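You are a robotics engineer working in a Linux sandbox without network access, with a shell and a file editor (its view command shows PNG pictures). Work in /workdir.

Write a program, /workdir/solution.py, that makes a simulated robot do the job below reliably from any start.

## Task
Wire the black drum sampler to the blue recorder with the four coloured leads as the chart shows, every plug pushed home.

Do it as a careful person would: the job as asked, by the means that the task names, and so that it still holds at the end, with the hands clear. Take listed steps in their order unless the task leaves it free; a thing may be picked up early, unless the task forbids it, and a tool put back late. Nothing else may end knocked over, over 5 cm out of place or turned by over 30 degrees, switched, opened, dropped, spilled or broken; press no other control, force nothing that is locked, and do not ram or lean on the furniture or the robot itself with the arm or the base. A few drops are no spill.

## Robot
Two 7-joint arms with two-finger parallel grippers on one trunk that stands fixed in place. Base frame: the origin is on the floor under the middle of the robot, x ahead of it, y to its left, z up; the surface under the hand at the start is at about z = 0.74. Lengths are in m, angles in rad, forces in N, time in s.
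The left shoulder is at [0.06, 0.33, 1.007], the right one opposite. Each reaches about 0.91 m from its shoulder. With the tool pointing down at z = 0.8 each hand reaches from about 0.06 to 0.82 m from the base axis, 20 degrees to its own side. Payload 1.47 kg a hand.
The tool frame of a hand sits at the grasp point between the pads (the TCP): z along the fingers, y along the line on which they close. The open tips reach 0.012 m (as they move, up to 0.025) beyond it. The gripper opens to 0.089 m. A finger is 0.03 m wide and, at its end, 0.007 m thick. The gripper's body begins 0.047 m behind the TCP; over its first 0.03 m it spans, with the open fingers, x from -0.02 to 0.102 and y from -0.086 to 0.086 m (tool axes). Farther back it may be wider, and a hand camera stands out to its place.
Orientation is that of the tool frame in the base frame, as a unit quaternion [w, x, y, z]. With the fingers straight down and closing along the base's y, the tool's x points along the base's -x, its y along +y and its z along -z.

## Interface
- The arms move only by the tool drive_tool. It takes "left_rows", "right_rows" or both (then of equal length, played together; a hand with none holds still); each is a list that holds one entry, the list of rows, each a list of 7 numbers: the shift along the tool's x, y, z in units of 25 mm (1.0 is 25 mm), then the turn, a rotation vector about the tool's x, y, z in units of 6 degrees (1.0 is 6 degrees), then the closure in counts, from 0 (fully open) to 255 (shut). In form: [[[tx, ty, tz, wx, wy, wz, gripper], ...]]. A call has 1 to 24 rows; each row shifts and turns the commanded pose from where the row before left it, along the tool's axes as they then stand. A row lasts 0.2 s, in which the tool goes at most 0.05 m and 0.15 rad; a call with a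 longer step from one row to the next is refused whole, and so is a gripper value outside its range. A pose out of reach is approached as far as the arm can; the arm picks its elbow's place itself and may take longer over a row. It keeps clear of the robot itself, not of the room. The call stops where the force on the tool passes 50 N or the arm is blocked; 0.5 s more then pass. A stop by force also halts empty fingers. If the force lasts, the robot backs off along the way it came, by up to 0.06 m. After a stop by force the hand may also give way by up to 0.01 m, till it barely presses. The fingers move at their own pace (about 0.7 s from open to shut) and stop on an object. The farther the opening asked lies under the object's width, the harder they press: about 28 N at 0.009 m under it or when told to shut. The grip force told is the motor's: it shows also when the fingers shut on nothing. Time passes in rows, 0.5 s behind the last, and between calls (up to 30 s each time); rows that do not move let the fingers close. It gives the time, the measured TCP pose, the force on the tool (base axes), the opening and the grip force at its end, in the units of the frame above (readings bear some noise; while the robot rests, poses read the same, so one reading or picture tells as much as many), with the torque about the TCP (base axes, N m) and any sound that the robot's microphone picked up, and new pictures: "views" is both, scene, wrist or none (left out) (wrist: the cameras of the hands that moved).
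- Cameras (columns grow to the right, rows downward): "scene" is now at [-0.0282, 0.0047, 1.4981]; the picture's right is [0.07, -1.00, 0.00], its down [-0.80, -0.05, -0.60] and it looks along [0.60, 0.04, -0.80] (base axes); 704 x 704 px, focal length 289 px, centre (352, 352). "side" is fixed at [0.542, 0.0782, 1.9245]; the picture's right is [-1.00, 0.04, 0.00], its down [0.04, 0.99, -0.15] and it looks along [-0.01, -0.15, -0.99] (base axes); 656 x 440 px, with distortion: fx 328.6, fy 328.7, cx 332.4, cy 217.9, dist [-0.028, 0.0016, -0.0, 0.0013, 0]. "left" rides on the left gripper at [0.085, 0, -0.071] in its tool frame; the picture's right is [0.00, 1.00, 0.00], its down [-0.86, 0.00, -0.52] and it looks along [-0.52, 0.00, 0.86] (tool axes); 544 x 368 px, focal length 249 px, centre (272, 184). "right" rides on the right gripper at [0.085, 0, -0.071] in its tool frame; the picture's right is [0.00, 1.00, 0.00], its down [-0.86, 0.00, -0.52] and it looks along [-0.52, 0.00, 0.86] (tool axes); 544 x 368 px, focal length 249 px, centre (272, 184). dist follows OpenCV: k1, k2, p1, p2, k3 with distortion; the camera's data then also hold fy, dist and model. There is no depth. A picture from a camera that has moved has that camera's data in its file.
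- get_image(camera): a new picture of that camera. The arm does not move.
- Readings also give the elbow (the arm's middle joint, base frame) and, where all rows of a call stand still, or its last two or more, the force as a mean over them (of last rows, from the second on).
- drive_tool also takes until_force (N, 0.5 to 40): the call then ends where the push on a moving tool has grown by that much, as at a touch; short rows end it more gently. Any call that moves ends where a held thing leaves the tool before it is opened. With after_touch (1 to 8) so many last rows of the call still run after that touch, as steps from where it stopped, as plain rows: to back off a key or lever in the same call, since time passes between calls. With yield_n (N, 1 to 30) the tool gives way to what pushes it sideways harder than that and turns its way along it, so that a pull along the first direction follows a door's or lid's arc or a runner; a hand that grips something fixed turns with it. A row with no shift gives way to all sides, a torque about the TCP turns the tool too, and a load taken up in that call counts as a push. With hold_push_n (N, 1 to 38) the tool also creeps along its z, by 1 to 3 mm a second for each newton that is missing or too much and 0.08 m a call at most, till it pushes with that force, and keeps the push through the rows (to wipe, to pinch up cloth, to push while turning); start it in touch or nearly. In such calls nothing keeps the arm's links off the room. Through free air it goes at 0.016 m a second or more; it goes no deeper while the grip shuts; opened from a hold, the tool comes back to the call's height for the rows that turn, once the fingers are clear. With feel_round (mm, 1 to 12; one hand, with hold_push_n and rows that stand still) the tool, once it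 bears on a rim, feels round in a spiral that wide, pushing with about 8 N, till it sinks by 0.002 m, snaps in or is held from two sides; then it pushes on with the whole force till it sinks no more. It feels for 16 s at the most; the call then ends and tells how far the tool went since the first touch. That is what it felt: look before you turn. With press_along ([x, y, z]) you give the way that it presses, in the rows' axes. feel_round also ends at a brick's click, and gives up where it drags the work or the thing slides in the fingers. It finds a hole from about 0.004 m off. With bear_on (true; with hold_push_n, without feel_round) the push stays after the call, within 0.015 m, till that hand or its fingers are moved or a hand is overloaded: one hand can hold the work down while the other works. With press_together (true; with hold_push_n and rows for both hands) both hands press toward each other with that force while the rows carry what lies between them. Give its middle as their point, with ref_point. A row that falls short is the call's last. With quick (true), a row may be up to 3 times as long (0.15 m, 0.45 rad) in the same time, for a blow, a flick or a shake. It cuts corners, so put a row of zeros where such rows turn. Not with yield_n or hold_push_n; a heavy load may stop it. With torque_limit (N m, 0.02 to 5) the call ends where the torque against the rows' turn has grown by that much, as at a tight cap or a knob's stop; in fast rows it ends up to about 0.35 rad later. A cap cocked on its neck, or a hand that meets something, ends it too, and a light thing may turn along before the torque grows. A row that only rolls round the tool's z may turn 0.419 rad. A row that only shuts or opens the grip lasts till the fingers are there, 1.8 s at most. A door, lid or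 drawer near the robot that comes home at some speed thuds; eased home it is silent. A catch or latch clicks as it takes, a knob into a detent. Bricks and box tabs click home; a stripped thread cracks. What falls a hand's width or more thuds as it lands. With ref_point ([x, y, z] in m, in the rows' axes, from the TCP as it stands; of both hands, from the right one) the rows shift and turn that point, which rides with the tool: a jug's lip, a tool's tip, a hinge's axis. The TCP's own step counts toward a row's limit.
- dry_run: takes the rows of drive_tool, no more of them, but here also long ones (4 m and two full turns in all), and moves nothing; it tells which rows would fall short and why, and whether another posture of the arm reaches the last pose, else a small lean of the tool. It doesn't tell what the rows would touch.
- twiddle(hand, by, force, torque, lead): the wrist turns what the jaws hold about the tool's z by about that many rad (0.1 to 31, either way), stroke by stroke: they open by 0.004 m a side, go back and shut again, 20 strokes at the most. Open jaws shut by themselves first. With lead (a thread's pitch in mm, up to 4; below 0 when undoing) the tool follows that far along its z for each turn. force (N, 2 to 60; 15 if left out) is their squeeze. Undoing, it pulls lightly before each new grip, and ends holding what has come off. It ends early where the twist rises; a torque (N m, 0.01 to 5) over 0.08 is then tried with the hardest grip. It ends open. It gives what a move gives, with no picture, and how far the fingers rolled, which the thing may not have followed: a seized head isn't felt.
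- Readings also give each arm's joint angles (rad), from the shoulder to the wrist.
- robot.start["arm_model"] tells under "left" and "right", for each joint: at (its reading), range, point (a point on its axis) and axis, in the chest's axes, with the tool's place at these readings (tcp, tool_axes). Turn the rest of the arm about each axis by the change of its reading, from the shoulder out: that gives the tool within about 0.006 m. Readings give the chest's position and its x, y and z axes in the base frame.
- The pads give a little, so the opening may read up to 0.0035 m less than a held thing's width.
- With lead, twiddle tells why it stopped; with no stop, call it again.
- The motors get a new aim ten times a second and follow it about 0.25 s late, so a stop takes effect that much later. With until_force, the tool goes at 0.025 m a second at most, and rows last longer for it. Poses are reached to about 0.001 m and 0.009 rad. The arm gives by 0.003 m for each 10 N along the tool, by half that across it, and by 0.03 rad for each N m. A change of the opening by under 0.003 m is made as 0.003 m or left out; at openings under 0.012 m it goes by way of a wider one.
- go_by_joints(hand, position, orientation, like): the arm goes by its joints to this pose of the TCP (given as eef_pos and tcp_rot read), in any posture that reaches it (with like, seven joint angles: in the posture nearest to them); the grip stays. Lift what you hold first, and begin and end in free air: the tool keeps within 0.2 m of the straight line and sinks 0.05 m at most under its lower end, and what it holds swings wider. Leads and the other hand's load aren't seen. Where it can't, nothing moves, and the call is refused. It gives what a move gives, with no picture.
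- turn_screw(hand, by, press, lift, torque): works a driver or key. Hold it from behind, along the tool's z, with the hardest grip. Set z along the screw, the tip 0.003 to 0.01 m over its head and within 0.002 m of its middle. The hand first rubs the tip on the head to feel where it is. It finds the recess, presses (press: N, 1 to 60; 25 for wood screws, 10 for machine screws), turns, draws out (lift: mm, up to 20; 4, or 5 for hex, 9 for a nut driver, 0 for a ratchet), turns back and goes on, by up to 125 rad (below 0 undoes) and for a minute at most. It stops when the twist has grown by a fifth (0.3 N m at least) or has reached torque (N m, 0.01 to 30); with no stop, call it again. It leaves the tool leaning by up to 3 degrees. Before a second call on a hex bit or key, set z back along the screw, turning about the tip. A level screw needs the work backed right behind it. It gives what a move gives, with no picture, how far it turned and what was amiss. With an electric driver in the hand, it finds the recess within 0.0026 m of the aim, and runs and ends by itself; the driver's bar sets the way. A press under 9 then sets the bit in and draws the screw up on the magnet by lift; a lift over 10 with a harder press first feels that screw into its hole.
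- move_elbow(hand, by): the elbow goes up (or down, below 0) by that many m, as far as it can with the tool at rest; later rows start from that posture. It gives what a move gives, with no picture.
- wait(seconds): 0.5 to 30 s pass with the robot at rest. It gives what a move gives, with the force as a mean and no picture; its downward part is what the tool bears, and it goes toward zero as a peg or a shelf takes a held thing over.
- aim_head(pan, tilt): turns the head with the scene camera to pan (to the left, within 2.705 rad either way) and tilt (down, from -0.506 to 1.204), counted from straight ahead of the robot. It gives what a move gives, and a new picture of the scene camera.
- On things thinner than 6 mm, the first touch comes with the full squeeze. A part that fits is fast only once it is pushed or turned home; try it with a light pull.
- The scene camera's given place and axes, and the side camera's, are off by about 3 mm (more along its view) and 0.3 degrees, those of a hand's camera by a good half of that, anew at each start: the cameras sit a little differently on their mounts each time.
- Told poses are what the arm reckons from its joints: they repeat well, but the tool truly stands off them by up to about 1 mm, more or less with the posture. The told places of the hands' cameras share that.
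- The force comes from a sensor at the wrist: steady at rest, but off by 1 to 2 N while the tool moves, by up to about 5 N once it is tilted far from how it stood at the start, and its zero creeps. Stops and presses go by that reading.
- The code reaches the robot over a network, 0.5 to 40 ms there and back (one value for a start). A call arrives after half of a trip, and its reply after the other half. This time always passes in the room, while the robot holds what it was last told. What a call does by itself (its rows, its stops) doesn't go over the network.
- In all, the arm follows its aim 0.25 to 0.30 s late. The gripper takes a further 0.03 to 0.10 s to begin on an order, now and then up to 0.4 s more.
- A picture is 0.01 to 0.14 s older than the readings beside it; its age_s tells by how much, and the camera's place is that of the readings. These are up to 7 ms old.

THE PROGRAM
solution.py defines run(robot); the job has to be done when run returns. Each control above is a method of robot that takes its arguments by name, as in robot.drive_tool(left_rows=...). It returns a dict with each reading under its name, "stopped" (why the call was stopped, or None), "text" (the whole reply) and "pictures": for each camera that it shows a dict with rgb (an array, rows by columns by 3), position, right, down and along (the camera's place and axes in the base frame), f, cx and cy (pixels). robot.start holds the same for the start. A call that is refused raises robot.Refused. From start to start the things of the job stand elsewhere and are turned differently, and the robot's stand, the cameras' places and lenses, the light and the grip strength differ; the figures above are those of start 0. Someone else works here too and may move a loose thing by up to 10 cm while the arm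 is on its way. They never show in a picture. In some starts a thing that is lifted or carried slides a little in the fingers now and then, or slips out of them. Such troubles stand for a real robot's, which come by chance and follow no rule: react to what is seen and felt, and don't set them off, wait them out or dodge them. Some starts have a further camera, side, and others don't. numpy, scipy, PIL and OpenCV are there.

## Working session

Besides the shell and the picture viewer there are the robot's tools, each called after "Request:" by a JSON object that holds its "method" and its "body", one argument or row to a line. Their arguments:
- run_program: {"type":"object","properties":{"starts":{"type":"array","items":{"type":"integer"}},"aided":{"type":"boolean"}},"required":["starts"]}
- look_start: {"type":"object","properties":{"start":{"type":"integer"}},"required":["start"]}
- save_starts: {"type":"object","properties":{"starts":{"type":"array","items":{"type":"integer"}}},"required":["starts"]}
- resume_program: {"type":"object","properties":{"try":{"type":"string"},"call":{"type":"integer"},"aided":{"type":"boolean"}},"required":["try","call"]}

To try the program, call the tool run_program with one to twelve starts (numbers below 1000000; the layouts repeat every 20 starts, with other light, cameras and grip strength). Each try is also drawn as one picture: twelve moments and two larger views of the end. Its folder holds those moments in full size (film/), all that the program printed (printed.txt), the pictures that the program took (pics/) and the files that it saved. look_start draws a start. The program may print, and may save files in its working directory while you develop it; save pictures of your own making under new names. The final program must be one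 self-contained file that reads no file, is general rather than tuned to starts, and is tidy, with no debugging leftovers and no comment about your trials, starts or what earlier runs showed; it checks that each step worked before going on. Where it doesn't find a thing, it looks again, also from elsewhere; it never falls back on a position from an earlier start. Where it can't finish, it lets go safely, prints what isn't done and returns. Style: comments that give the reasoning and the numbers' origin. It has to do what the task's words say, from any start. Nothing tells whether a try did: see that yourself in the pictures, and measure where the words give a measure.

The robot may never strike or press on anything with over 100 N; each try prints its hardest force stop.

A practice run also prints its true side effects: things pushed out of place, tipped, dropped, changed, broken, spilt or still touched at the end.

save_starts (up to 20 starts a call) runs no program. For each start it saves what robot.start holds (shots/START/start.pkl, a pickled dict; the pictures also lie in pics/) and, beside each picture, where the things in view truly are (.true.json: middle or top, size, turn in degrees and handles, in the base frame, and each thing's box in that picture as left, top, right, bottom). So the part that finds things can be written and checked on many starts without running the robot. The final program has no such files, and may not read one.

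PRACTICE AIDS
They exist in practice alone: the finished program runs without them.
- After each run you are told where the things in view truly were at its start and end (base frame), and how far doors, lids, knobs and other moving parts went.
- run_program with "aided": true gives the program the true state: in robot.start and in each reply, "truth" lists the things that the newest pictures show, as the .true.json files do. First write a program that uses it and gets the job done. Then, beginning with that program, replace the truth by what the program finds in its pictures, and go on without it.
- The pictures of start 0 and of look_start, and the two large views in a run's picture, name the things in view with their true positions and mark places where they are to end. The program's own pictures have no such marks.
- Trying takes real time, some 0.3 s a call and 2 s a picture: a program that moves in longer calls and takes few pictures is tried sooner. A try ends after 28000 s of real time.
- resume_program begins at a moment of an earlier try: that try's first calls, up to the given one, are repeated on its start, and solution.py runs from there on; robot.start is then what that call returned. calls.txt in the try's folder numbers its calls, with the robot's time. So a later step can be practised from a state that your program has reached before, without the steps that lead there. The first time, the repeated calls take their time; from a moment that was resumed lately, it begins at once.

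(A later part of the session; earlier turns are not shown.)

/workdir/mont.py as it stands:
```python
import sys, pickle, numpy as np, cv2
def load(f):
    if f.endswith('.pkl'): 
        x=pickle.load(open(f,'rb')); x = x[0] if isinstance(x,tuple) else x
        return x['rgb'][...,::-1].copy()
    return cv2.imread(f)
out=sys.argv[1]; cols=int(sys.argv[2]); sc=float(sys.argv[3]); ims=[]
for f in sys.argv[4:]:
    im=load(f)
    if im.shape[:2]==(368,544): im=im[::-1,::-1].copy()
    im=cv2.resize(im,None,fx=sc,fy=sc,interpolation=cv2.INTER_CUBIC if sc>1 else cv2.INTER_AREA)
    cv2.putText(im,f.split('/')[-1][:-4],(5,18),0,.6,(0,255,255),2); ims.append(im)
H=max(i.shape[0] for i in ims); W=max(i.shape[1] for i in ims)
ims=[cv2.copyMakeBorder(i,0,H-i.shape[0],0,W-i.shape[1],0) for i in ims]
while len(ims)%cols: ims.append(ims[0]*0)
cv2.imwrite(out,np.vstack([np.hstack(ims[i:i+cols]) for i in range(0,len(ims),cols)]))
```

Request:
{"method": "run_program", "body": {
  "starts": [80,81,82,83,84,85,86,87,88,89,90,91]
}}

```text
start 80: the program ran to its end; ended at 681 s after 403 calls; force stops 0; side effects: none; picture: runs/042_start80/film.png
truly, at the start (base frame, m): red lead middle [0.407, 0.349, 0.743]; red plug middle [0.52, 0.443, 0.747], turned -61.0 degrees; red plug middle [0.547, 0.395, 0.747], turned -61.0 degrees; yellow lead middle [0.619, -0.226, 0.743]; yellow plug middle [0.767, -0.251, 0.747], turned -125.0 degrees; yellow plug middle [0.735, -0.296, 0.747], turned -125.0 degrees; green lead middle [0.478, 0.213, 0.743]; green plug middle [0.604, 0.289, 0.747], turned -70.0 degrees; green plug middle [0.624, 0.237, 0.747], turned -70.0 degrees; white lead middle [0.573, -0.373, 0.743]; white plug middle [0.72, -0.386, 0.747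], turned -106.0 degrees; white plug middle [0.705, -0.44, 0.747], turned -106.0 degrees; wiring chart middle [0.822, 0.107, 0.873], turned -92.0 degrees
truly, at the end (base frame, m): red lead middle [0.494, 0.024, 0.768]; red plug middle [0.583, -0.125, 0.785], turned -91.0 degrees; red plug middle [0.583, 0.165, 0.785], turned -90.0 degrees; yellow lead middle [0.461, 0.04, 0.762]; yellow plug middle [0.583, -0.045, 0.785], turned -90.0 degrees; yellow plug middle [0.583, 0.125, 0.785], turned -90.0 degrees; green lead middle [0.525, -0.051, 0.768]; green plug middle [0.583, 0.085, 0.785], turned -90.0 degrees; green plug middle [0.583, -0.165, 0.785], turned -90.0 degrees; white lead middle [0.456, -0.02, 0.766]; white plug middle [0.583, -0.085, 0.785], turned -90.0 degrees; white plug middle [0.583, 0.045, 0.785], turned -90.0 degrees; black pickup middle [0.466, -0.66, 0.755], turned -90.0 degrees; gold pickup middle [0.466, -0.75, 0.755], turned -90.0 degrees; pickup ring middle [0.576, -0.66, 0.744], turned -90.0 degrees; pickup ring middle [0.576, -0.75, 0.744], turned -90.0 degrees

start 81: the program ran to its end; ended at 631 s after 380 calls; force stops 0; side effects: none; picture: runs/042_start81/film.png
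truly, at the start (base frame, m): red lead middle [0.562, 0.445, 0.743]; red plug middle [0.709, 0.438, 0.747], turned -104.0 degrees; red plug middle [0.696, 0.384, 0.747], turned -104.0 degrees; yellow lead middle [0.586, -0.217, 0.743]; yellow plug middle [0.732, -0.234, 0.747], turned -107.0 degrees; yellow plug middle [0.716, -0.287, 0.747], turned -107.0 degrees; green lead middle [0.515, 0.208, 0.743]; green plug middle [0.645, 0.277, 0.747], turned -73.0 degrees; green plug middle [0.662, 0.223, 0.747], turned -73.0 degrees; white lead middle [0.67, -0.337, 0.743]; white plug middle [0.812, -0.376, 0.747], turned -116.0 degrees; white plug middle [0.787, -0.426, 0.747], turned -116.0 degrees; black pickup middle [0.516, -0.66, 0.755], turned -90.0 degrees; gold pickup middle [0.516, -0.75, 0.755], turned -90.0 degrees; pickup ring middle [0.626, -0.66, 0.744], turned -90.0 degrees; pickup ring middle [0.626, -0.75, 0.744], turned -90.0 degrees
truly, at the end (base frame, m): red lead middle [0.534, 0.025, 0.77]; red plug middle [0.633, -0.125, 0.785], turned -90.0 degrees; red plug middle [0.633, 0.165, 0.785], turned -90.0 degrees; yellow lead middle [0.584, 0.072, 0.76]; yellow plug middle [0.633, 0.125, 0.785], turned -90.0 degrees; yellow plug middle [0.633, -0.045, 0.785], turned -90.0 degrees; green lead middle [0.58, -0.054, 0.768]; green plug middle [0.633, 0.085, 0.785], turned -90.0 degrees; green plug middle [0.633, -0.165, 0.785], turned -90.0 degrees; white lead middle [0.506, -0.018, 0.768]; white plug middle [0.633, -0.085, 0.785], turned -90.0 degrees; white plug middle [0.633, 0.045, 0.785], turned -90.0 degrees; black pickup middle [0.516, -0.66, 0.755], turned -90.0 degrees; gold pickup middle [0.516, -0.75, 0.755], turned -90.0 degrees;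 pickup ring middle [0.626, -0.66, 0.744], turned -90.0 degrees; pickup ring middle [0.626, -0.75, 0.744], turned -90.0 degrees

start 82: the program ran to its end; ended at 975 s after 623 calls; force stops 0; side effects: none; picture: runs/042_start82/film.png
truly, at the start (base frame, m): red lead middle [0.443, 0.352, 0.743]; red plug middle [0.589, 0.369, 0.747], turned -94.0 degrees; red plug middle [0.585, 0.313, 0.747], turned -94.0 degrees; yellow lead middle [0.405, -0.24, 0.743]; yellow plug middle [0.55, -0.269, 0.747], turned -112.0 degrees; yellow plug middle [0.529, -0.321, 0.747], turned -112.0 degrees; green lead middle [0.417, 0.186, 0.743]; green plug middle [0.558, 0.226, 0.747], turned -85.0 degrees; green plug middle [0.563, 0.171, 0.747], turned -85.0 degrees; white lead middle [0.538, -0.354, 0.743]; white plug middle [0.672, -0.29, 0.747], turned -103.0 degrees; white plug middle [0.659, -0.344, 0.747], turned -103.0 degrees
truly, at the end (base frame, m): red lead middle [0.424, -0.028, 0.778]; red plug middle [0.533, -0.175, 0.785], turned -91.0 degrees; red plug middle [0.533, 0.115, 0.785], turned -90.0 degrees; yellow lead middle [0.416, -0.011, 0.76]; yellow plug middle [0.533, -0.095, 0.785], turned -90.0 degrees; yellow plug middle [0.533, 0.075, 0.785], turned -90.0 degrees; green lead middle [0.472, -0.1, 0.77]; green plug middle [0.533, 0.035, 0.785], turned -90.0 degrees; green plug middle [0.533, -0.215, 0.785], turned -90.0 degrees; white lead middle [0.404, -0.096, 0.779]; white plug middle [0.533, -0.005, 0.785], turned -90.0 degrees; white plug middle [0.533, -0.135, 0.785], turned -90.0 degrees; black pickup middle [0.416, -0.71, 0.755], turned -90.0 degrees; pickup ring middle [0.526, -0.71, 0.744], turned -90.0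 degrees; gold pickup middle [0.416, -0.8, 0.755], turned -90.0 degrees; pickup ring middle [0.526, -0.8, 0.744], turned -90.0 degrees
truly, parts that move: second window handle turns from 0 (shut) to 90 (open) degrees: 0 at the start, 0 to 0 on the way, 0 at the end
white lead: the fingers did not get down to the table; trying again
white lead: the fingers did not get down to the table; trying again
white lead: the fingers did not get down to the table; trying again

start 83: the program ran to its end; ended at 599 s after 362 calls; force stops 0; side effects: none; picture: runs/042_start83/film.png
truly, at the start (base frame, m): red lead middle [0.452, 0.474, 0.741]; red plug middle [0.59, 0.421, 0.747], turned -122.0 degrees; red plug middle [0.56, 0.374, 0.747], turned -122.0 degrees; yellow lead middle [0.452, -0.198, 0.743]; yellow plug middle [0.597, -0.225, 0.747], turned -111.0 degrees; yellow plug middle [0.576, -0.277, 0.747], turned -111.0 degrees; green lead middle [0.521, 0.335, 0.743]; green plug middle [0.666, 0.315, 0.747], turned -109.0 degrees; green plug middle [0.648, 0.262, 0.747], turned -109.0 degrees; white lead middle [0.476, -0.388, 0.743]; white plug middle [0.617, -0.346, 0.747], turned -84.0 degrees; white plug middle [0.622, -0.402, 0.747], turned -84.0 degrees; wiring chart middle [0.827, 0.096, 0.873], turned -91.0 degrees
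truly, at the end (base frame, m): red lead middle [0.506, 0.01, 0.769]; red plug middle [0.583, 0.165, 0.785], turned -90.0 degrees; red plug middle [0.583, -0.125, 0.785], turned -90.0 degrees; yellow lead middle [0.533, 0.073, 0.758]; yellow plug middle [0.583, 0.125, 0.785], turned -90.0 degrees; yellow plug middle [0.583, -0.045, 0.785], turned -90.0 degrees; green lead middle [0.49, -0.043, 0.759]; green plug middle [0.583, -0.165, 0.785], turned -90.0 degrees; green plug middle [0.583, 0.085, 0.785], turned -90.0 degrees; white lead middle [0.456, -0.019, 0.765]; white plug middle [0.583, -0.085, 0.785], turned -90.0 degrees; white plug middle [0.583, 0.045, 0.785], turned -89.0 degrees; black pickup middle [0.466, -0.66, 0.755], turned -90.0 degrees; gold pickup middle [0.466, -0.75, 0.755], turned -90.0 degrees; pickup ring middle [0.576, -0.66, 0.744], turned -90.0 degrees; pickup ring middle [0.576, -0.75, 0.744], turned -90.0 degrees

start 84: the program ran to its end; ended at 675 s after 401 calls; force stops 0; side effects: none; picture: runs/042_start84/film.png
truly, at the start (base frame, m): red lead middle [0.418, 0.379, 0.743]; red plug middle [0.564, 0.397, 0.747], turned -94.0 degrees; red plug middle [0.56, 0.341, 0.747], turned -94.0 degrees; yellow lead middle [0.569, -0.245, 0.743]; yellow plug middle [0.711, -0.209, 0.747], turned -87.0 degrees; yellow plug middle [0.715, -0.264, 0.747], turned -87.0 degrees; green lead middle [0.389, 0.275, 0.743]; green plug middle [0.535, 0.291, 0.747], turned -95.0 degrees; green plug middle [0.531, 0.235, 0.747], turned -95.0 degrees; white lead middle [0.454, -0.363, 0.743]; white plug middle [0.598, -0.396, 0.747], turned -114.0 degrees; white plug middle [0.575, -0.447, 0.747], turned -114.0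 degrees
truly, at the end (base frame, m): red lead middle [0.453, 0.021, 0.766]; red plug middle [0.533, -0.125, 0.785], turned -90.0 degrees; red plug middle [0.533, 0.165, 0.785], turned -89.0 degrees; yellow lead middle [0.446, 0.023, 0.777]; yellow plug middle [0.533, 0.125, 0.785], turned -90.0 degrees; yellow plug middle [0.533, -0.045, 0.785], turned -90.0 degrees; green lead middle [0.438, -0.033, 0.769]; green plug middle [0.533, -0.165, 0.785], turned -90.0 degrees; green plug middle [0.533, 0.085, 0.785], turned -90.0 degrees; white lead middle [0.404, -0.017, 0.767]; white plug middle [0.533, -0.085, 0.785], turned -90.0 degrees; white plug middle [0.533, 0.045, 0.785], turned -90.0 degrees; black pickup middle [0.416, -0.66, 0.755], turned -90.0 degrees; pickup ring middle [0.526, -0.66, 0.744], turned -90.0 degrees; gold pickup middle [0.416, -0.75, 0.755], turned -90.0 degrees; pickup ring middle [0.526, -0.75, 0.744], turned -90.0 degrees
truly, parts that move: second window handle turns from 0 (shut) to 90 (open) degrees: 0 at the start, 0 to 0 on the way, 0 at the end
yellow lead: no way was found to take the plug; trying again

start 85: the program ran to its end; ended at 912 s after 553 calls; force stops 0; side effects: none; picture: runs/042_start85/film.png
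truly, at the start (base frame, m): red lead middle [0.535, 0.355, 0.743]; red plug middle [0.666, 0.422, 0.747], turned -74.0 degrees; red plug middle [0.682, 0.368, 0.747], turned -74.0 degrees; yellow lead middle [0.465, -0.303, 0.744]; yellow plug middle [0.604, -0.242, 0.747], turned -76.0 degrees; yellow plug middle [0.607, -0.299, 0.747], turned -75.0 degrees; green lead middle [0.361, 0.278, 0.743]; green plug middle [0.502, 0.319, 0.747], turned -81.0 degrees; green plug middle [0.508, 0.261, 0.747], turned -86.0 degrees; white lead middle [0.396, -0.378, 0.743]; white plug middle [0.534, -0.36, 0.747], turned -97.0 degrees; white plug middle [0.546, -0.412, 0.747], turned -95.0 degrees; wiring chart middle [0.773, 0.107, 0.873], turned -91.0 degrees
truly, at the end (base frame, m): red lead middle [0.42, 0.019, 0.774]; red plug middle [0.533, -0.125, 0.785], turned -90.0 degrees; red plug middle [0.533, 0.165, 0.785], turned -90.0 degrees; yellow lead middle [0.42, 0.021, 0.76]; yellow plug middle [0.533, -0.045, 0.785], turned -90.0 degrees; yellow plug middle [0.533, 0.125, 0.785], turned -89.0 degrees; green lead middle [0.447, -0.05, 0.767]; green plug middle [0.533, -0.165, 0.785], turned -90.0 degrees; green plug middle [0.533, 0.085, 0.785], turned -89.0 degrees; white lead middle [0.406, -0.049, 0.762]; white plug middle [0.533, 0.045, 0.785], turned -90.0 degrees; white plug middle [0.533, -0.085, 0.785], turned -90.0 degrees; black pickup middle [0.416, -0.66, 0.755], turned -90.0 degrees; pickup ring middle [0.526, -0.66, 0.744], turned -90.0 degrees; gold pickup middle [0.416, -0.75, 0.755], turned -90.0 degrees; pickup ring middle [0.526, -0.75, 0.744], turned -90.0 degrees
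truly, parts that move: second window handle turns from 0 (shut) to 90 (open) degrees: 0 at the start, 0 to 0 on the way, 0 at the end
white lead: no way was found to take the plug; trying again

start 86: the program ran to its end; ended at 664 s after 398 calls; force stops 0; side effects: none; picture: runs/042_start86/film.png
truly, at the start (base frame, m): red lead middle [0.406, 0.223, 0.743]; red plug middle [0.534, 0.296, 0.747], turned -71.0 degrees; red plug middle [0.552, 0.244, 0.747], turned -71.0 degrees; yellow lead middle [0.469, -0.363, 0.743]; yellow plug middle [0.616, -0.356, 0.747], turned -98.0 degrees; yellow plug middle [0.608, -0.411, 0.747], turned -98.0 degrees; green lead middle [0.381, 0.127, 0.743]; green plug middle [0.513, 0.192, 0.747], turned -74.0 degrees; green plug middle [0.528, 0.139, 0.747], turned -75.0 degrees; white lead middle [0.386, -0.576, 0.743]; white plug middle [0.506, -0.491, 0.747], turned -65.0 degrees; white plug middle [0.53, -0.542, 0.747], turned -65.0 degrees; wiring chart middle [0.728, 0.025, 0.873], turned -90.0 degrees
truly, at the end (base frame, m): red lead middle [0.383, -0.074, 0.771]; red plug middle [0.483, -0.225, 0.785], turned -91.0 degrees; red plug middle [0.483, 0.065, 0.785], turned -90.0 degrees; yellow lead middle [0.357, -0.067, 0.772]; yellow plug middle [0.483, -0.145, 0.785], turned -90.0 degrees; yellow plug middle [0.483, 0.025, 0.785], turned -89.0 degrees; green lead middle [0.422, -0.151, 0.768]; green plug middle [0.483, -0.015, 0.785], turned -90.0 degrees; green plug middle [0.483, -0.265, 0.785], turned -90.0 degrees; white lead middle [0.359, -0.107, 0.768]; white plug middle [0.483, -0.185, 0.785], turned -90.0 degrees; white plug middle [0.483, -0.055, 0.785], turned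 -90.0 degrees; black pickup middle [0.366, -0.76, 0.755], turned -90.0 degrees; pickup ring middle [0.476, -0.76, 0.744], turned -90.0 degrees; gold pickup middle [0.366, -0.85, 0.755], turned -90.0 degrees; tailpiece middle [0.596, -0.79, 0.746], turned -90.0 degrees
truly, parts that move: second window handle turns from 0 (shut) to 90 (open) degrees: 0 at the start, 0 to 0 on the way, 0 at the end
yellow lead: the fingers did not get down to the table; trying again

start 87: the program ran to its end; ended at 1505 s after 1091 calls; force stops 0; side effects: none; picture: runs/042_start87/film.png
truly, at the start (base frame, m): red lead middle [0.585, 0.25, 0.744]; red plug middle [0.703, 0.338, 0.747], turned -64.0 degrees; red plug middle [0.728, 0.288, 0.747], turned -64.0 degrees; yellow lead middle [0.457, -0.369, 0.744]; yellow plug middle [0.597, -0.328, 0.747], turned -85.0 degrees; yellow plug middle [0.604, -0.383, 0.747], turned -85.0 degrees; green lead middle [0.459, 0.21, 0.743]; green plug middle [0.604, 0.185, 0.747], turned -111.0 degrees; green plug middle [0.584, 0.132, 0.747], turned -111.0 degrees; white lead middle [0.591, -0.405, 0.743]; white plug middle [0.738, -0.414, 0.747], turned -105.0 degrees; white plug middle [0.724, -0.468, 0.747], turned -105.0 degrees
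truly, at the end (base frame, m): red lead middle [0.383, -0.116, 0.734]; red plug middle [0.317, -0.114, 0.624], turned 61.0 degrees; red plug middle [0.315, -0.1, 0.64], turned 74.0 degrees; yellow lead middle [0.466, -0.059, 0.76]; yellow plug middle [0.583, -0.145, 0.785], turned -90.0 degrees; yellow plug middle [0.583, 0.025, 0.785], turned -89.0 degrees; green lead middle [0.484, -0.139, 0.764]; green plug middle [0.583, -0.265, 0.785], turned -91.0 degrees; green plug middle [0.583, -0.015, 0.785], turned -90.0 degrees; white lead middle [0.456, -0.122, 0.769]; white plug middle [0.583, -0.185, 0.785], turned -89.0 degrees; white plug middle [0.583, -0.055, 0.785], turned -90.0 degrees; black pickup middle [0.466, -0.76, 0.755], turned -90.0 degrees; pickup ring middle [0.576, -0.76, 0.744], turned -90.0 degrees; gold pickup middle [0.466, -0.85, 0.755], turned -90.0 degrees; pickup ring middle [0.576, -0.85, 0.744], turned -90.0 degrees
white lead: no way was found to take the plug; trying again
white lead: no way was found to take the plug; trying again
white lead: the fingers did not get down to the table; trying again
red lead: no plug was found; trying again
red lead: no plug was found; trying again
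red lead: no plug was found; trying again
red lead: no plug was found; trying again
red lead: no plug was found; trying again
red lead: no plug was found; trying again
red lead: no plug was found; trying again
red lead: no plug was found; trying again
Not done: the red lead is not in the sampler.
Not done: the red lead is not in the recorder.

start 88: the program ran to its end; ended at 737 s after 477 calls; force stops 1, the hardest at 50 N; side effects: none; picture: runs/042_start88/film.png
truly, at the start (base frame, m): red lead middle [0.302, 0.34, 0.742]; red plug middle [0.446, 0.37, 0.747], turned -89.0 degrees; red plug middle [0.447, 0.315, 0.747], turned -89.0 degrees; yellow lead middle [0.548, -0.321, 0.743]; yellow plug middle [0.643, -0.209, 0.747], turned -52.0 degrees; yellow plug middle [0.678, -0.253, 0.747], turned -52.0 degrees; green lead middle [0.415, 0.359, 0.744]; green plug middle [0.557, 0.385, 0.747], turned -87.0 degrees; green plug middle [0.56, 0.329, 0.747], turned -87.0 degrees; white lead middle [0.378, -0.402, 0.743]; white plug middle [0.48, -0.295, 0.747], turned -55.0 degrees; white plug middle [0.512, -0.341, 0.747], turned -54.0 degrees; wiring chart middle [0.734, 0.189, 0.873], turned -90.0 degrees
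truly, at the end (base frame, m): red lead middle [0.39, 0.071, 0.765]; red plug middle [0.483, -0.075, 0.785], turned -91.0 degrees; red plug middle [0.483, 0.215, 0.785], turned -89.0 degrees; yellow lead middle [0.362, 0.088, 0.768]; yellow plug middle [0.483, 0.005, 0.785], turned -90.0 degrees; yellow plug middle [0.483, 0.175, 0.785], turned -89.0 degrees; green lead middle [0.389, 0.016, 0.767]; green plug middle [0.483, -0.115, 0.785], turned -90.0 degrees; green plug middle [0.483, 0.135, 0.785], turned -90.0 degrees; white lead middle [0.354, 0.032, 0.764]; white plug middle [0.483, -0.035, 0.785], turned -90.0 degrees; white plug middle [0.483, 0.095, 0.785], turned -90.0 degrees; black pickup middle [0.366, -0.61, 0.755], turned -90.0 degrees; pickup ring middle [0.476, -0.61, 0.744], turned -90.0 degrees; gold pickup middle [0.366, -0.7, 0.755], turned -90.0 degrees; pickup ring middle [0.476, -0.7, 0.744], turned -90.0 degrees
truly, parts that move: second window handle turns from 0 (shut) to 90 (open) degrees: 0 at the start, 0 to 0 on the way, 0 at the end

start 89: the program ran to its end; ended at 613 s after 374 calls; force stops 0; side effects: none; picture: runs/042_start89/film.png
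truly, at the start (base frame, m): red lead middle [0.58, 0.457, 0.743]; red plug middle [0.722, 0.496, 0.747], turned -85.0 degrees; red plug middle [0.727, 0.44, 0.747], turned -85.0 degrees; yellow lead middle [0.379, -0.12, 0.742]; yellow plug middle [0.52, -0.081, 0.747], turned -85.0 degrees; yellow plug middle [0.525, -0.136, 0.747], turned -85.0 degrees; green lead middle [0.449, 0.375, 0.743]; green plug middle [0.591, 0.338, 0.747], turned -115.0 degrees; green plug middle [0.568, 0.288, 0.747], turned -115.0 degrees; white lead middle [0.453, -0.396, 0.743]; white plug middle [0.586, -0.333, 0.747], turned -75.0 degrees; white plug middle [0.6, -0.387, 0.747], turned -75.0 degrees
truly, at the end (base frame, m): red lead middle [0.473, 0.072, 0.778]; red plug middle [0.582, -0.074, 0.785], turned -91.0 degrees; red plug middle [0.583, 0.215, 0.785], turned -90.0 degrees; yellow lead middle [0.467, 0.09, 0.759]; yellow plug middle [0.583, 0.005, 0.785], turned -90.0 degrees; yellow plug middle [0.583, 0.175, 0.785], turned -90.0 degrees; green lead middle [0.481, 0.009, 0.765]; green plug middle [0.583, -0.115, 0.785], turned -91.0 degrees; green plug middle [0.583, 0.135, 0.785], turned -89.0 degrees; white lead middle [0.456, 0.029, 0.763]; white plug middle [0.583, -0.035, 0.785], turned -90.0 degrees; white plug middle [0.583, 0.095, 0.785], turned -90.0 degrees; black pickup middle [0.466, -0.61, 0.755], turned -90.0 degrees; gold pickup middle [0.466, -0.7, 0.755], turned -90.0 degrees; pickup ring middle [0.576, -0.61, 0.744], turned -90.0 degrees; pickup ring middle [0.576, -0.7, 0.744], turned -90.0 degrees

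start 90: the program ran to its end; ended at 642 s after 401 calls; force stops 0; side effects: none; picture: runs/042_start90/film.png
truly, at the start (base frame, m): red lead middle [0.53, 0.584, 0.737]; red plug middle [0.672, 0.543, 0.747], turned -118.0 degrees; red plug middle [0.645, 0.494, 0.747], turned -119.0 degrees; yellow lead middle [0.485, -0.222, 0.742]; yellow plug middle [0.607, -0.139, 0.747], turned -67.0 degrees; yellow plug middle [0.629, -0.19, 0.747], turned -67.0 degrees; green lead middle [0.62, 0.395, 0.743]; green plug middle [0.765, 0.423, 0.747], turned -90.0 degrees; green plug middle [0.764, 0.367, 0.747], turned -90.0 degrees; white lead middle [0.759, -0.26, 0.743]; white plug middle [0.853, -0.147, 0.747], turned -50.0 degrees; white plug middle [0.888, -0.189, 0.747], turned -50.0 degrees
truly, at the end (base frame, m): red lead middle [0.603, 0.109, 0.773]; red plug middle [0.683, 0.265, 0.785], turned -89.0 degrees; red plug middle [0.683, -0.025, 0.785], turned -90.0 degrees; yellow lead middle [0.569, 0.139, 0.757]; yellow plug middle [0.683, 0.055, 0.785], turned -90.0 degrees; yellow plug middle [0.683, 0.225, 0.785], turned -90.0 degrees; green lead middle [0.584, 0.058, 0.761]; green plug middle [0.683, -0.065, 0.785], turned -91.0 degrees; green plug middle [0.683, 0.185, 0.785], turned -90.0 degrees; white lead middle [0.555, 0.079, 0.764]; white plug middle [0.683, 0.015, 0.785], turned -90.0 degrees; white plug middle [0.683, 0.145, 0.785], turned -90.0 degrees; black pickup middle [0.566, -0.56, 0.755], turned -90.0 degrees; gold pickup middle [0.566, -0.65, 0.755], turned -90.0 degrees; pickup ring middle [0.676, -0.56, 0.744], turned -90.0 degrees; pickup ring middle [0.676, -0.65, 0.744], turned -90.0 degrees

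start 91: the program ran to its end; ended at 601 s after 366 calls; force stops 0; side effects: none; picture: runs/042_start91/film.png
truly, at the start (base frame, m): red lead middle [0.513, 0.471, 0.743]; red plug middle [0.658, 0.494, 0.747], turned -92.0 degrees; red plug middle [0.656, 0.438, 0.747], turned -92.0 degrees; yellow lead middle [0.495, -0.269, 0.743]; yellow plug middle [0.625, -0.201, 0.747], turned -73.0 degrees; yellow plug middle [0.641, -0.254, 0.747], turned -73.0 degrees; green lead middle [0.308, 0.365, 0.743]; green plug middle [0.451, 0.33, 0.747], turned -114.0 degrees; green plug middle [0.428, 0.279, 0.747], turned -114.0 degrees; white lead middle [0.482, -0.386, 0.743]; white plug middle [0.615, -0.324, 0.747], turned -76.0 degrees; white plug middle [0.629, -0.379, 0.747], turned -76.0 degrees; wiring chart middle [0.722, 0.175, 0.873], turned -90.0 degrees
truly, at the end (base frame, m): red lead middle [0.372, 0.073, 0.778]; red plug middle [0.483, -0.075, 0.785], turned -90.0 degrees; red plug middle [0.483, 0.215, 0.785], turned -90.0 degrees; yellow lead middle [0.366, 0.089, 0.762]; yellow plug middle [0.483, 0.005, 0.785], turned -90.0 degrees; yellow plug middle [0.483, 0.175, 0.785], turned -90.0 degrees; green lead middle [0.382, 0.009, 0.764]; green plug middle [0.483, -0.115, 0.785], turned -91.0 degrees; green plug middle [0.483, 0.135, 0.785], turned -90.0 degrees; white lead middle [0.356, 0.03, 0.764]; white plug middle [0.483, -0.035, 0.785], turned -90.0 degrees; white plug middle [0.483, 0.095, 0.785], turned -90.0 degrees; black pickup middle [0.366, -0.61, 0.755], turned -90.0 degrees; pickup ring middle [0.476, -0.61, 0.744], turned -90.0 degrees; gold pickup middle [0.366, -0.7, 0.755], turned -90.0 degrees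; pickup ring middle [0.476, -0.7, 0.744], turned -90.0 degrees
truly, parts that move: second window handle turns from 0 (shut) to 90 (open) degrees: 0 at the start, 0 to 0 on the way, 0 at the end
```

View /workdir/runs/042_start87/film.png

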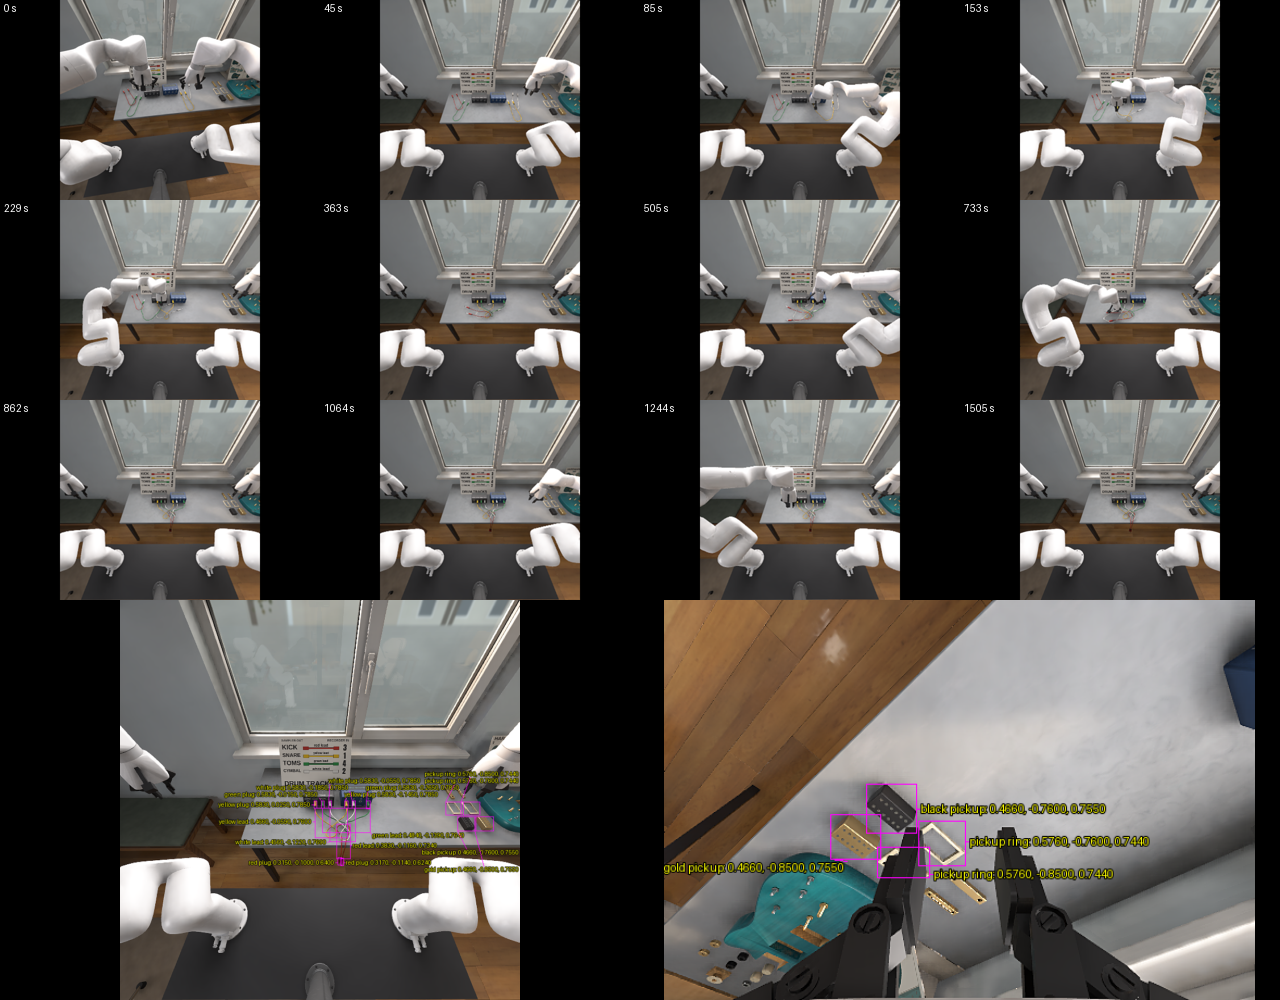

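```bash
cd /workdir; ls runs/042_start87 runs/042_start87/film; ls runs/042_start87/pics | wc -l; cat pic.py; cat tmp/mont.py; head -30 runs/042_start87/calls.txt; cat dev.py
```

```text
runs/042_start87:
calls.txt
film
film.png
pics
printed.txt
solution.py

runs/042_start87/film:
00_0s.png
01_45s.png
02_85s.png
03_153s.png
04_229s.png
05_363s.png
06_505s.png
07_733s.png
08_862s.png
09_1064s.png
10_1244s.png
11_1505s.png
480
"""pic.py run out cols scale t1 t2 ... : montage of the program's pictures nearest to these times (a-b for all in a range)"""
import sys, glob, os, re, numpy as np, cv2
run, out, cols, sc = sys.argv[1], sys.argv[2], int(sys.argv[3]), float(sys.argv[4])
calls = [l.split() for l in open(f'runs/{run}/calls.txt')]
shots = [(int(c[0]), float(c[1])) for c in calls if c[3] in ('get_image', 'aim_head')]
files = sorted((f for f in glob.glob(f'runs/{run}/pics/*.png') if not os.path.basename(f).startswith('000_')), key=lambda f: int(os.path.basename(f).split('_')[0]))
assert len(files) == len(shots), (len(files), len(shots))
sel = []
for a in sys.argv[5:]:
    if '-' in a:
        lo, hi = map(float, a.split('-')); sel += [i for i, s in enumerate(shots) if lo <= s[1] <= hi]
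    else: sel.append(int(np.argmin([abs(s[1] - float(a)) for s in shots])))
ims = []
for i in sel:
    im = cv2.imread(files[i])
    if im.shape[:2] == (368, 544): im = im[::-1, ::-1].copy()
    im = cv2.resize(im, None, fx=sc, fy=sc, interpolation=cv2.INTER_CUBIC if sc > 1 else cv2.INTER_AREA)
    cv2.putText(im, '%.0fs #%d %s' % (shots[i][1], shots[i][0], os.path.basename(files[i])[:-4]), (5, 18), 0, .55, (255, 0, 255), 2); ims.append(im)
H = max(i.shape[0] for i in ims); W = max(i.shape[1] for i in ims)
ims = [cv2.copyMakeBorder(i, 0, H - i.shape[0], 0, W - i.shape[1], 0) for i in ims]
while len(ims) % cols: ims.append(ims[0] * 0)
cv2.imwrite(out, np.vstack([np.hstack(ims[i:i + cols]) for i in range(0, len(ims), cols)]))
import glob, cv2, numpy as np, sys, os
run, n, cols, sc = sys.argv[1], int(sys.argv[2]), int(sys.argv[3]), float(sys.argv[4])
fs = sorted((f for f in glob.glob(f'/workdir/runs/{run}/pics/*.png') if '/000_' not in f), key=lambda f: int(os.path.basename(f).split('_')[0]))[-n:]
def ld(f):
    im = cv2.imread(f)
    im = im[::-1, ::-1] if im.shape[:2] == (368, 544) else cv2.resize(im[200:470, 150:550], (544, 368))
    return cv2.resize(im, None, fx=sc, fy=sc, interpolation=cv2.INTER_AREA)
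ims = [ld(f) for f in fs]
while len(ims) % cols: ims.append(ims[0]*0)
cv2.imwrite('/workdir/tmp/m.png', np.vstack([np.hstack(ims[i:i+cols]) for i in range(0, len(ims), cols)]))
1 1.2 s drive_tool
2 5.1 s go_by_joints
3 6.1 s drive_tool
4 10.5 s go_by_joints
5 11.6 s aim_head
6 11.8 s dry_run
7 15.1 s drive_tool
8 15.1 s get_image
9 15.2 s dry_run
10 16.9 s drive_tool
11 16.9 s get_image
12 18.6 s drive_tool
13 21.2 s go_by_joints
14 21.2 s dry_run
15 25.5 s drive_tool
16 25.6 s get_image
17 25.6 s dry_run
18 27.4 s drive_tool
19 27.4 s get_image
20 27.5 s dry_run
21 29.9 s drive_tool
22 29.9 s get_image
23 30.0 s dry_run
24 32.5 s drive_tool
25 33.7 s drive_tool
26 33.7 s get_image
27 34.4 s dry_run
28 36.1 s drive_tool
29 36.1 s get_image
30 38.9 s drive_tool


# ---- development hooks
import pickle as _pk
np.set_printoptions(precision=3, suppress=True, linewidth=200)
_S = {"truth": None, "t": 0, "n": 0, "rec": [], "calls": 0}
_LOG = open("log.txt", "w")
def log(*a):
    print("%6.1f #%d" % (_S["t"], _S["calls"]), *a, file=_LOG, flush=True)
def _true_plugs(colour):
    return [t for t in _S["truth"] or [] if t["name"] == colour + " plug"]
def check_plug(plug):
    T = _true_plugs(plug.colour)
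    if T:
        t = min(T, key=lambda t: np.linalg.norm(t["centre"] - plug.at(0.038))); e = plug.at(0.038) - t["centre"]
        log("  seen-true along %.1f across %.1f z %.1f yaw %.1f tilt %d score %.2f" % (e @ heading(plug.yaw) * 1e3, np.cross(heading(plug.yaw), e)[2] * 1e3, e[2] * 1e3, np.degrees(wrap(plug.yaw - np.radians(t["yaw"] + 90))), t["tilt"], plug.score))
def record(hand, what, hold, colour, view):
    tail, fw = hold.plug(hand.pose); p = tail + 0.038 * fw
    T = _true_plugs(colour)
    t = min(T, key=lambda t: np.linalg.norm(t["centre"] - p)) if T else None
    if t: log("  ", what, "true", t["centre"], "true-model", ((t["centre"] - p) * 1000).round(1), "yaw", t["yaw"] + 90, "tilt", t["tilt"], "gap", hand.gap)
    _S["n"] += 1
    _pk.dump(dict(pic=_S["pic"][hand.name], what=what, pose=hand.pose, gap=hand.gap, colour=colour, true=t, pitch=hold.pitch, point=hold.point), open("rec%02d_%s.pkl" % (_S["n"], what), "wb"))
class _Spy:
    def __init__(s, r): s._r = r; s.start = r.start; s.Refused = r.Refused
    def __getattr__(s, k):
        f = getattr(s._r, k)
        def call(**kw):
            r = f(**kw); _S["calls"] += 1
            if r.get("truth"): _S["truth"] = r["truth"]
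            if r.get("pictures"): _S["pic"] = r["pictures"]
            _S["t"] = r.get("time_s", _S["t"])
            for line in r["text"].split("\n"):
                if line.startswith("heard") or "out of reach" in line or "fall short" in line or "left the" in line: log("   >", k, line[:200])
            if r.get("stopped") and "as much as was asked" not in r["stopped"]: log("   > STOP", r["stopped"][:200])
            return r
        return call
_run = run
def run(robot):
    _run(_Spy(robot)); log("END")
import os as _os
log(_os.getcwd())
_work_on = Job.work_on
def _saving(self, colour):
    b = self.bench
    _pk.dump(dict(panels={h.name: {k: (*p.middle, p.yaw) for k, p in v.items()} for h, v in b.panels.items()}, wiring=b.wiring, middle=b.middle,
                  solids=[s.corners for s in b.solids], home=b.home, seated={k: (h.name, p) for k, (h, p) in self.seated.items()},
                  last_seen=self.last_seen, setbacks=self.setbacks, hands=[(h.resting, h.closure) for h in self.hands]), open("state%04d.pkl" % _S["calls"], "wb"))
    _work_on(self, colour)
Job.work_on = _saving
def _restore(job, path):
    d = _pk.load(open(path, "rb")); b = job.bench; H = {h.name: h for h in job.hands}
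    b.panels = {H[n]: {k: Panel(*p) for k, p in v.items()} for n, v in d["panels"].items()}
    b.wiring, b.middle, b.home, b.solids = d["wiring"], d["middle"], d["home"], [Solid(c) for c in d["solids"]]
    b.sill = block(b.middle * (1, 1, 0), 0.0, (SILL_EDGE, 1), (-1, 1), (TABLE_Z, SILL_TOP))
    job.seated = {k: (H[n], p) for k, (n, p) in d["seated"].items()}; job.last_seen, job.setbacks = d["last_seen"], d["setbacks"]
    for h, (r, c) in zip(job.hands, d["hands"]): h.resting, h.closure = r, c
```

```bash
cd /workdir && python3 - <<'E'
import cv2,glob,numpy as np
fs=sorted(glob.glob('runs/042_start87/film/*.png'))[2:11]
ims=[]
for f in fs:
    im=cv2.imread(f); h,w=im.shape[:2]
    c=im[int(h*.42):int(h*.70), int(w*.27):int(w*.73)]
    c=cv2.resize(c,(600,365),interpolation=cv2.INTER_CUBIC); cv2.putText(c,f.split('/')[-1],(5,20),0,.6,(255,0,255),2); ims.append(c)
print(h,w)
cv2.imwrite('tmp/m.png',np.vstack([np.hstack(ims[i:i+3]) for i in (0,3,6)]))
E
grep get_image runs/042_start87/calls.txt | awk '$2<900{printf "%s ",$2}'
```

```text
400 640
15.1 16.9 25.6 27.4 29.9 33.7 36.1 44.9 47.2 49.9 81.7 106.7 109.3 157.5 196.4 225.1 249.9 253.8 280.1 283.1 329.8 367.8 370.2 372.2 374.3 377.7 389.4 398.1 406.3 410.1 412.7 415.8 423.6 431.8 434.3 437.4 447.3 477.7 488.2 513.1 525.4 562.9 574.2 614.5 616.6 619.5 623.6 650.7 681.4 683.5 688.7 721.4 725.1 754.0 757.3 789.7 819.5 823.8 825.9 828.5 832.2 835.0 837.2 847.0 849.8 852.9 856.0 858.7 866.8 868.8 871.2 875.1 877.6 879.5 888.8 891.6 895.2 898.4 
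```

View /workdir/tmp/m.png

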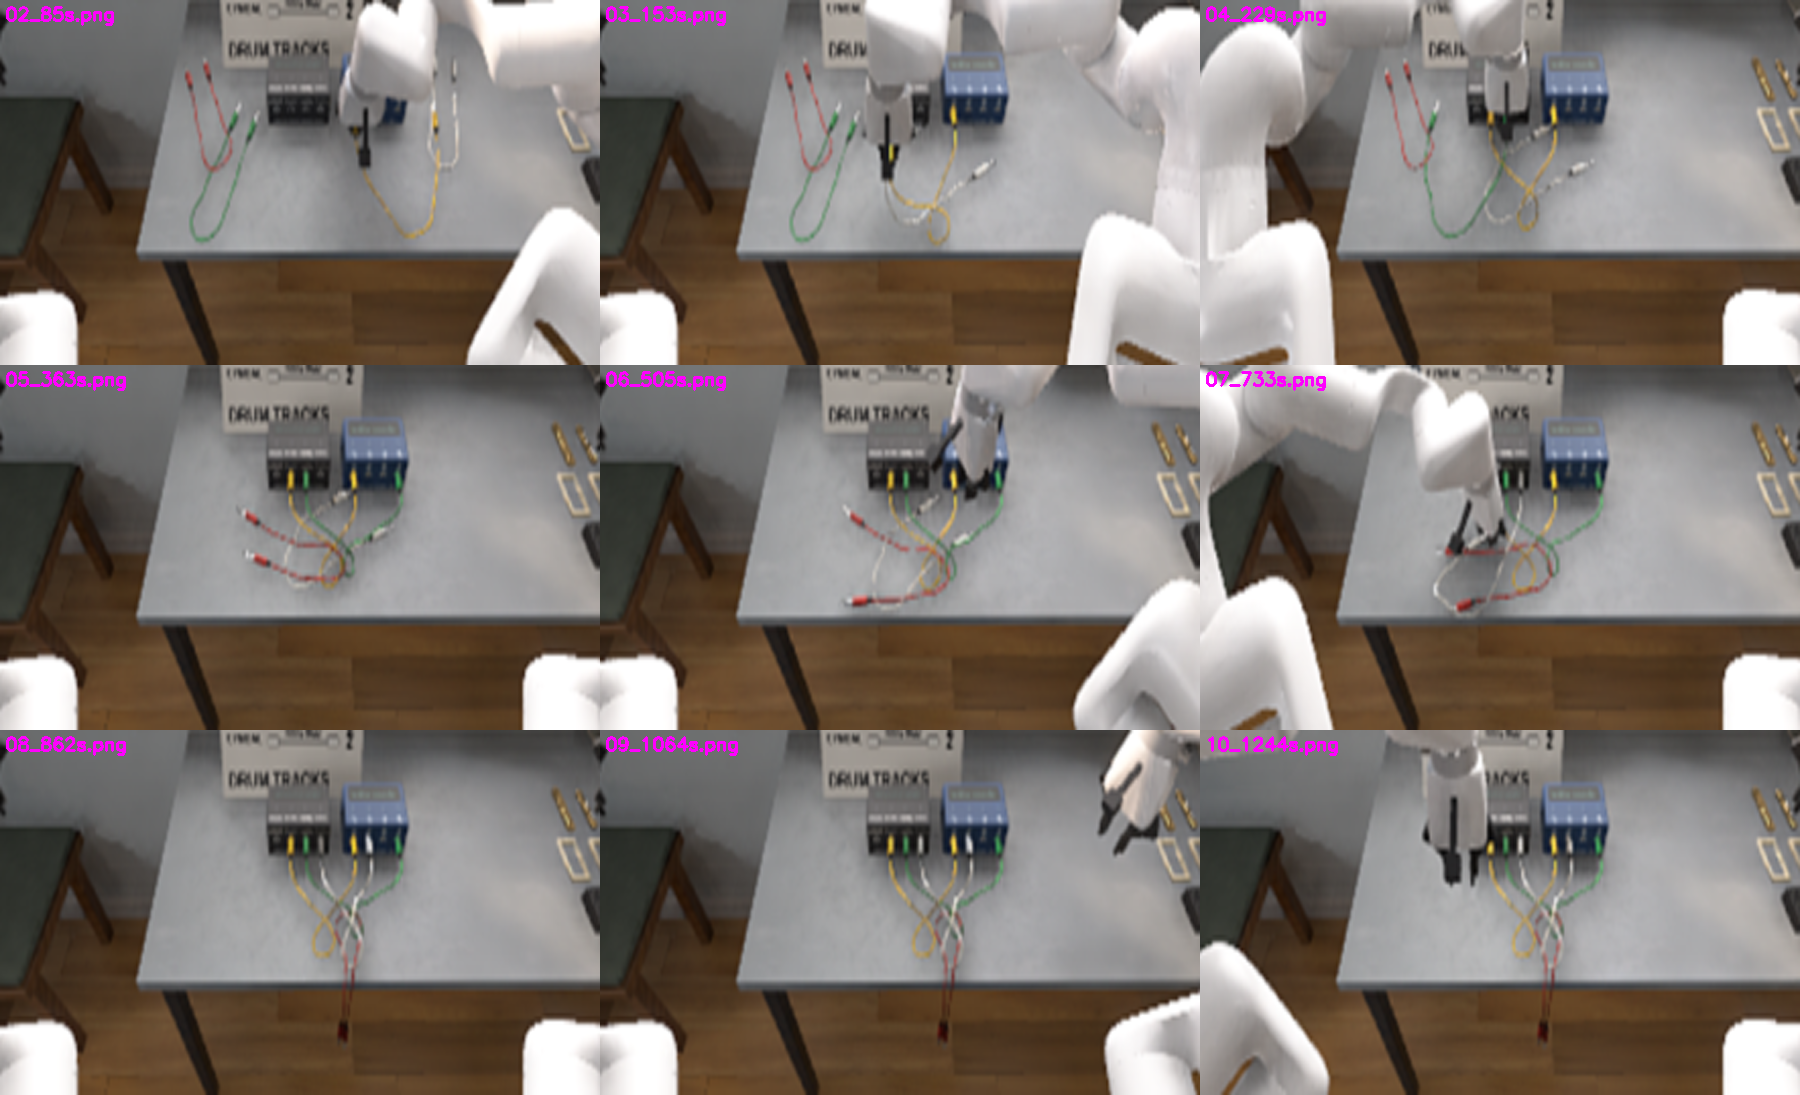

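```bash
cd /workdir && rm -rf tmp/src_v7 && cp -r src tmp/src_v7 && cat sub.py && cat exp.sh && grep -n "def find" -A 26 src/h_job.py && grep -n "def wire" -A 14 src/h_job.py && grep -n "def hoists" -A 27 src/g_plan.py
```

```text
def sub(f, a, b):
    s=open(f).read(); assert s.count(a)==1, (f, a, s.count(a)); open(f,'w').write(s.replace(a,b))
def between(f, a, b, new):
    s=open(f).read(); assert s.count(a)==1, (f,a,s.count(a)); i=s.index(a); j=s.index(b,i) if b else len(s); open(f,'w').write(s[:i]+new+s[j:])
#!/bin/bash
# exp.sh file: solution = src + dev hooks + experiment's run()
cd /workdir; cat src/*.py dev.py $1 > solution.py; python3 -c "import ast;ast.parse(open('/workdir/solution.py').read())"
123:    def find(self, colour):
124-        """The loose plugs of a lead.  Looks round for them, the second time from lower down and askew."""
125-        bench = self.bench
126-        likely = self.last_seen.get(colour, bench.middle)
127-        looks = [(bench.nearer_first(likely)[0], likely)] if colour in self.last_seen else []
128-        for hand in bench.nearer_first(likely):
129-            spots = [bench.middle + (x, hand.side * y, 0)
130-                     for x, y in ((-0.14, 0.17), (-0.10, 0.38), (0.05, 0.27), (0.15, 0.38), (-0.14, 0.0))]
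131-            looks += [(hand, spot) for spot in sorted(spots, key=lambda spot: np.linalg.norm(spot - likely))]
132-        for count, ((height, turn), (hand, spot)) in enumerate(itertools.product(((0.98, 0.0), (0.92, 0.7)), looks)):
133-            # After three looks one plug will do: its hidden mate may well come out when it is moved.
134-            if len(bench.known(colour)) >= (len(bench.open_boxes(colour)) if count < 3 else 1):
135-                break
136-            self.search(hand, spot, height, turn)
137-        if bench.known(colour):
138-            return bench.known(colour)
139-        # The plug is buried, or hangs over the table's edge.  Its cord has to do, from the other end on.
140-        self.setbacks[colour] += 2
141-        anchor = bench.anchor(colour)
142-        table = None if anchor is None else self.search(bench.nearer_first(anchor)[0], anchor - 0.08 * X)
143-        if table is None:
144-            raise Trouble("no plug was found")
145-        return [Plug(colour, anchor - 0.15 * X, np.pi, table)]
146-
147-    def look_closely(self, plan):
148-        """Goes over a planned grip and looks again: things get moved, and cords drag each other along.
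149-
542:    def wire(self):
543-        while colour := self.next_lead():
544-            try:
545-                self.work_on(colour)
546-            except Moved:
547-                log("  moved")
548-                self.setbacks[colour] += 0.3
549-            except (Trouble, self.robot.Refused) as trouble:
550-                print(f"{colour} lead: {trouble}; trying again")
551-                log("TROUBLE", colour, trouble)
552-                self.setbacks[colour] += 1
553-                self.recover()
554-
555-    def make_sure(self):
556-        """A tug on a cord may have drawn a plug out again, so those that aren't seen to be home get
264:    def hoists(self, plug, _box, clutter):
265-        """The ways to bring up a plug that isn't seen, and whose cord runs over the table's front edge.
266-
267-        Drawn along the table, it would slide back.  So the cord is taken at the edge, lifted, swung over
268-        the plug that is in, and laid down toward the open table.  If the barrel catches under the edge,
269-        the slack is laid down there and then; the next lift clears it.
270-        """
271-        anchor = self.anchor(plug.colour)
272-        side = np.sign(anchor[1] - self.middle[1])
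273-        ways = np.array([(-1, 0.2 * side, 1), (0.15, 0.3 * side, 1), (0.1, side, 0.8), (-0.15, side, 0)])
274-        for inside in (0.012, 0.035):
275-            at_edge = np.array([self.middle[0] - FRONT_EDGE + inside, anchor[1], PLUG_Z])
276-            point, yaw = plug.table.cord_near(plug.colour, at_edge, 0.0, 0.25)
277-            if point is None:
278-                continue
279-            # The cord's bends at the plug and at the fingers take up 0.04 of it.
280-            radius = min(np.linalg.norm(point - anchor) - 0.04, 0.18)
281-            arc = anchor + radius * ways / np.linalg.norm(ways, axis=1, keepdims=True)
282-            # Even a taut cord lets the fingers rise straight to a little over the jack's height.
283-            shifts = [0.055 * Z, *(arc - point)]
284-            for grip in self.grips(plug, Handle(0.0, CORD_R, point, yaw), clutter):
285-                start, end = grip.pose(point, yaw), grip.pose(arc[-1], yaw)
286-                path = [start, *(shifted(start, shift) for shift in shifts), end, shifted(end, HOVER * Z)]
287-                if self.fits(grip, path, [], 0.006) and clearance(path, grip.gap, self.plugged(0.0)) > 0:
288-                    yield Draw(plug, grip, point, yaw, path, anchor - 0.08 * X)
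289-                    break
290-
291-
```

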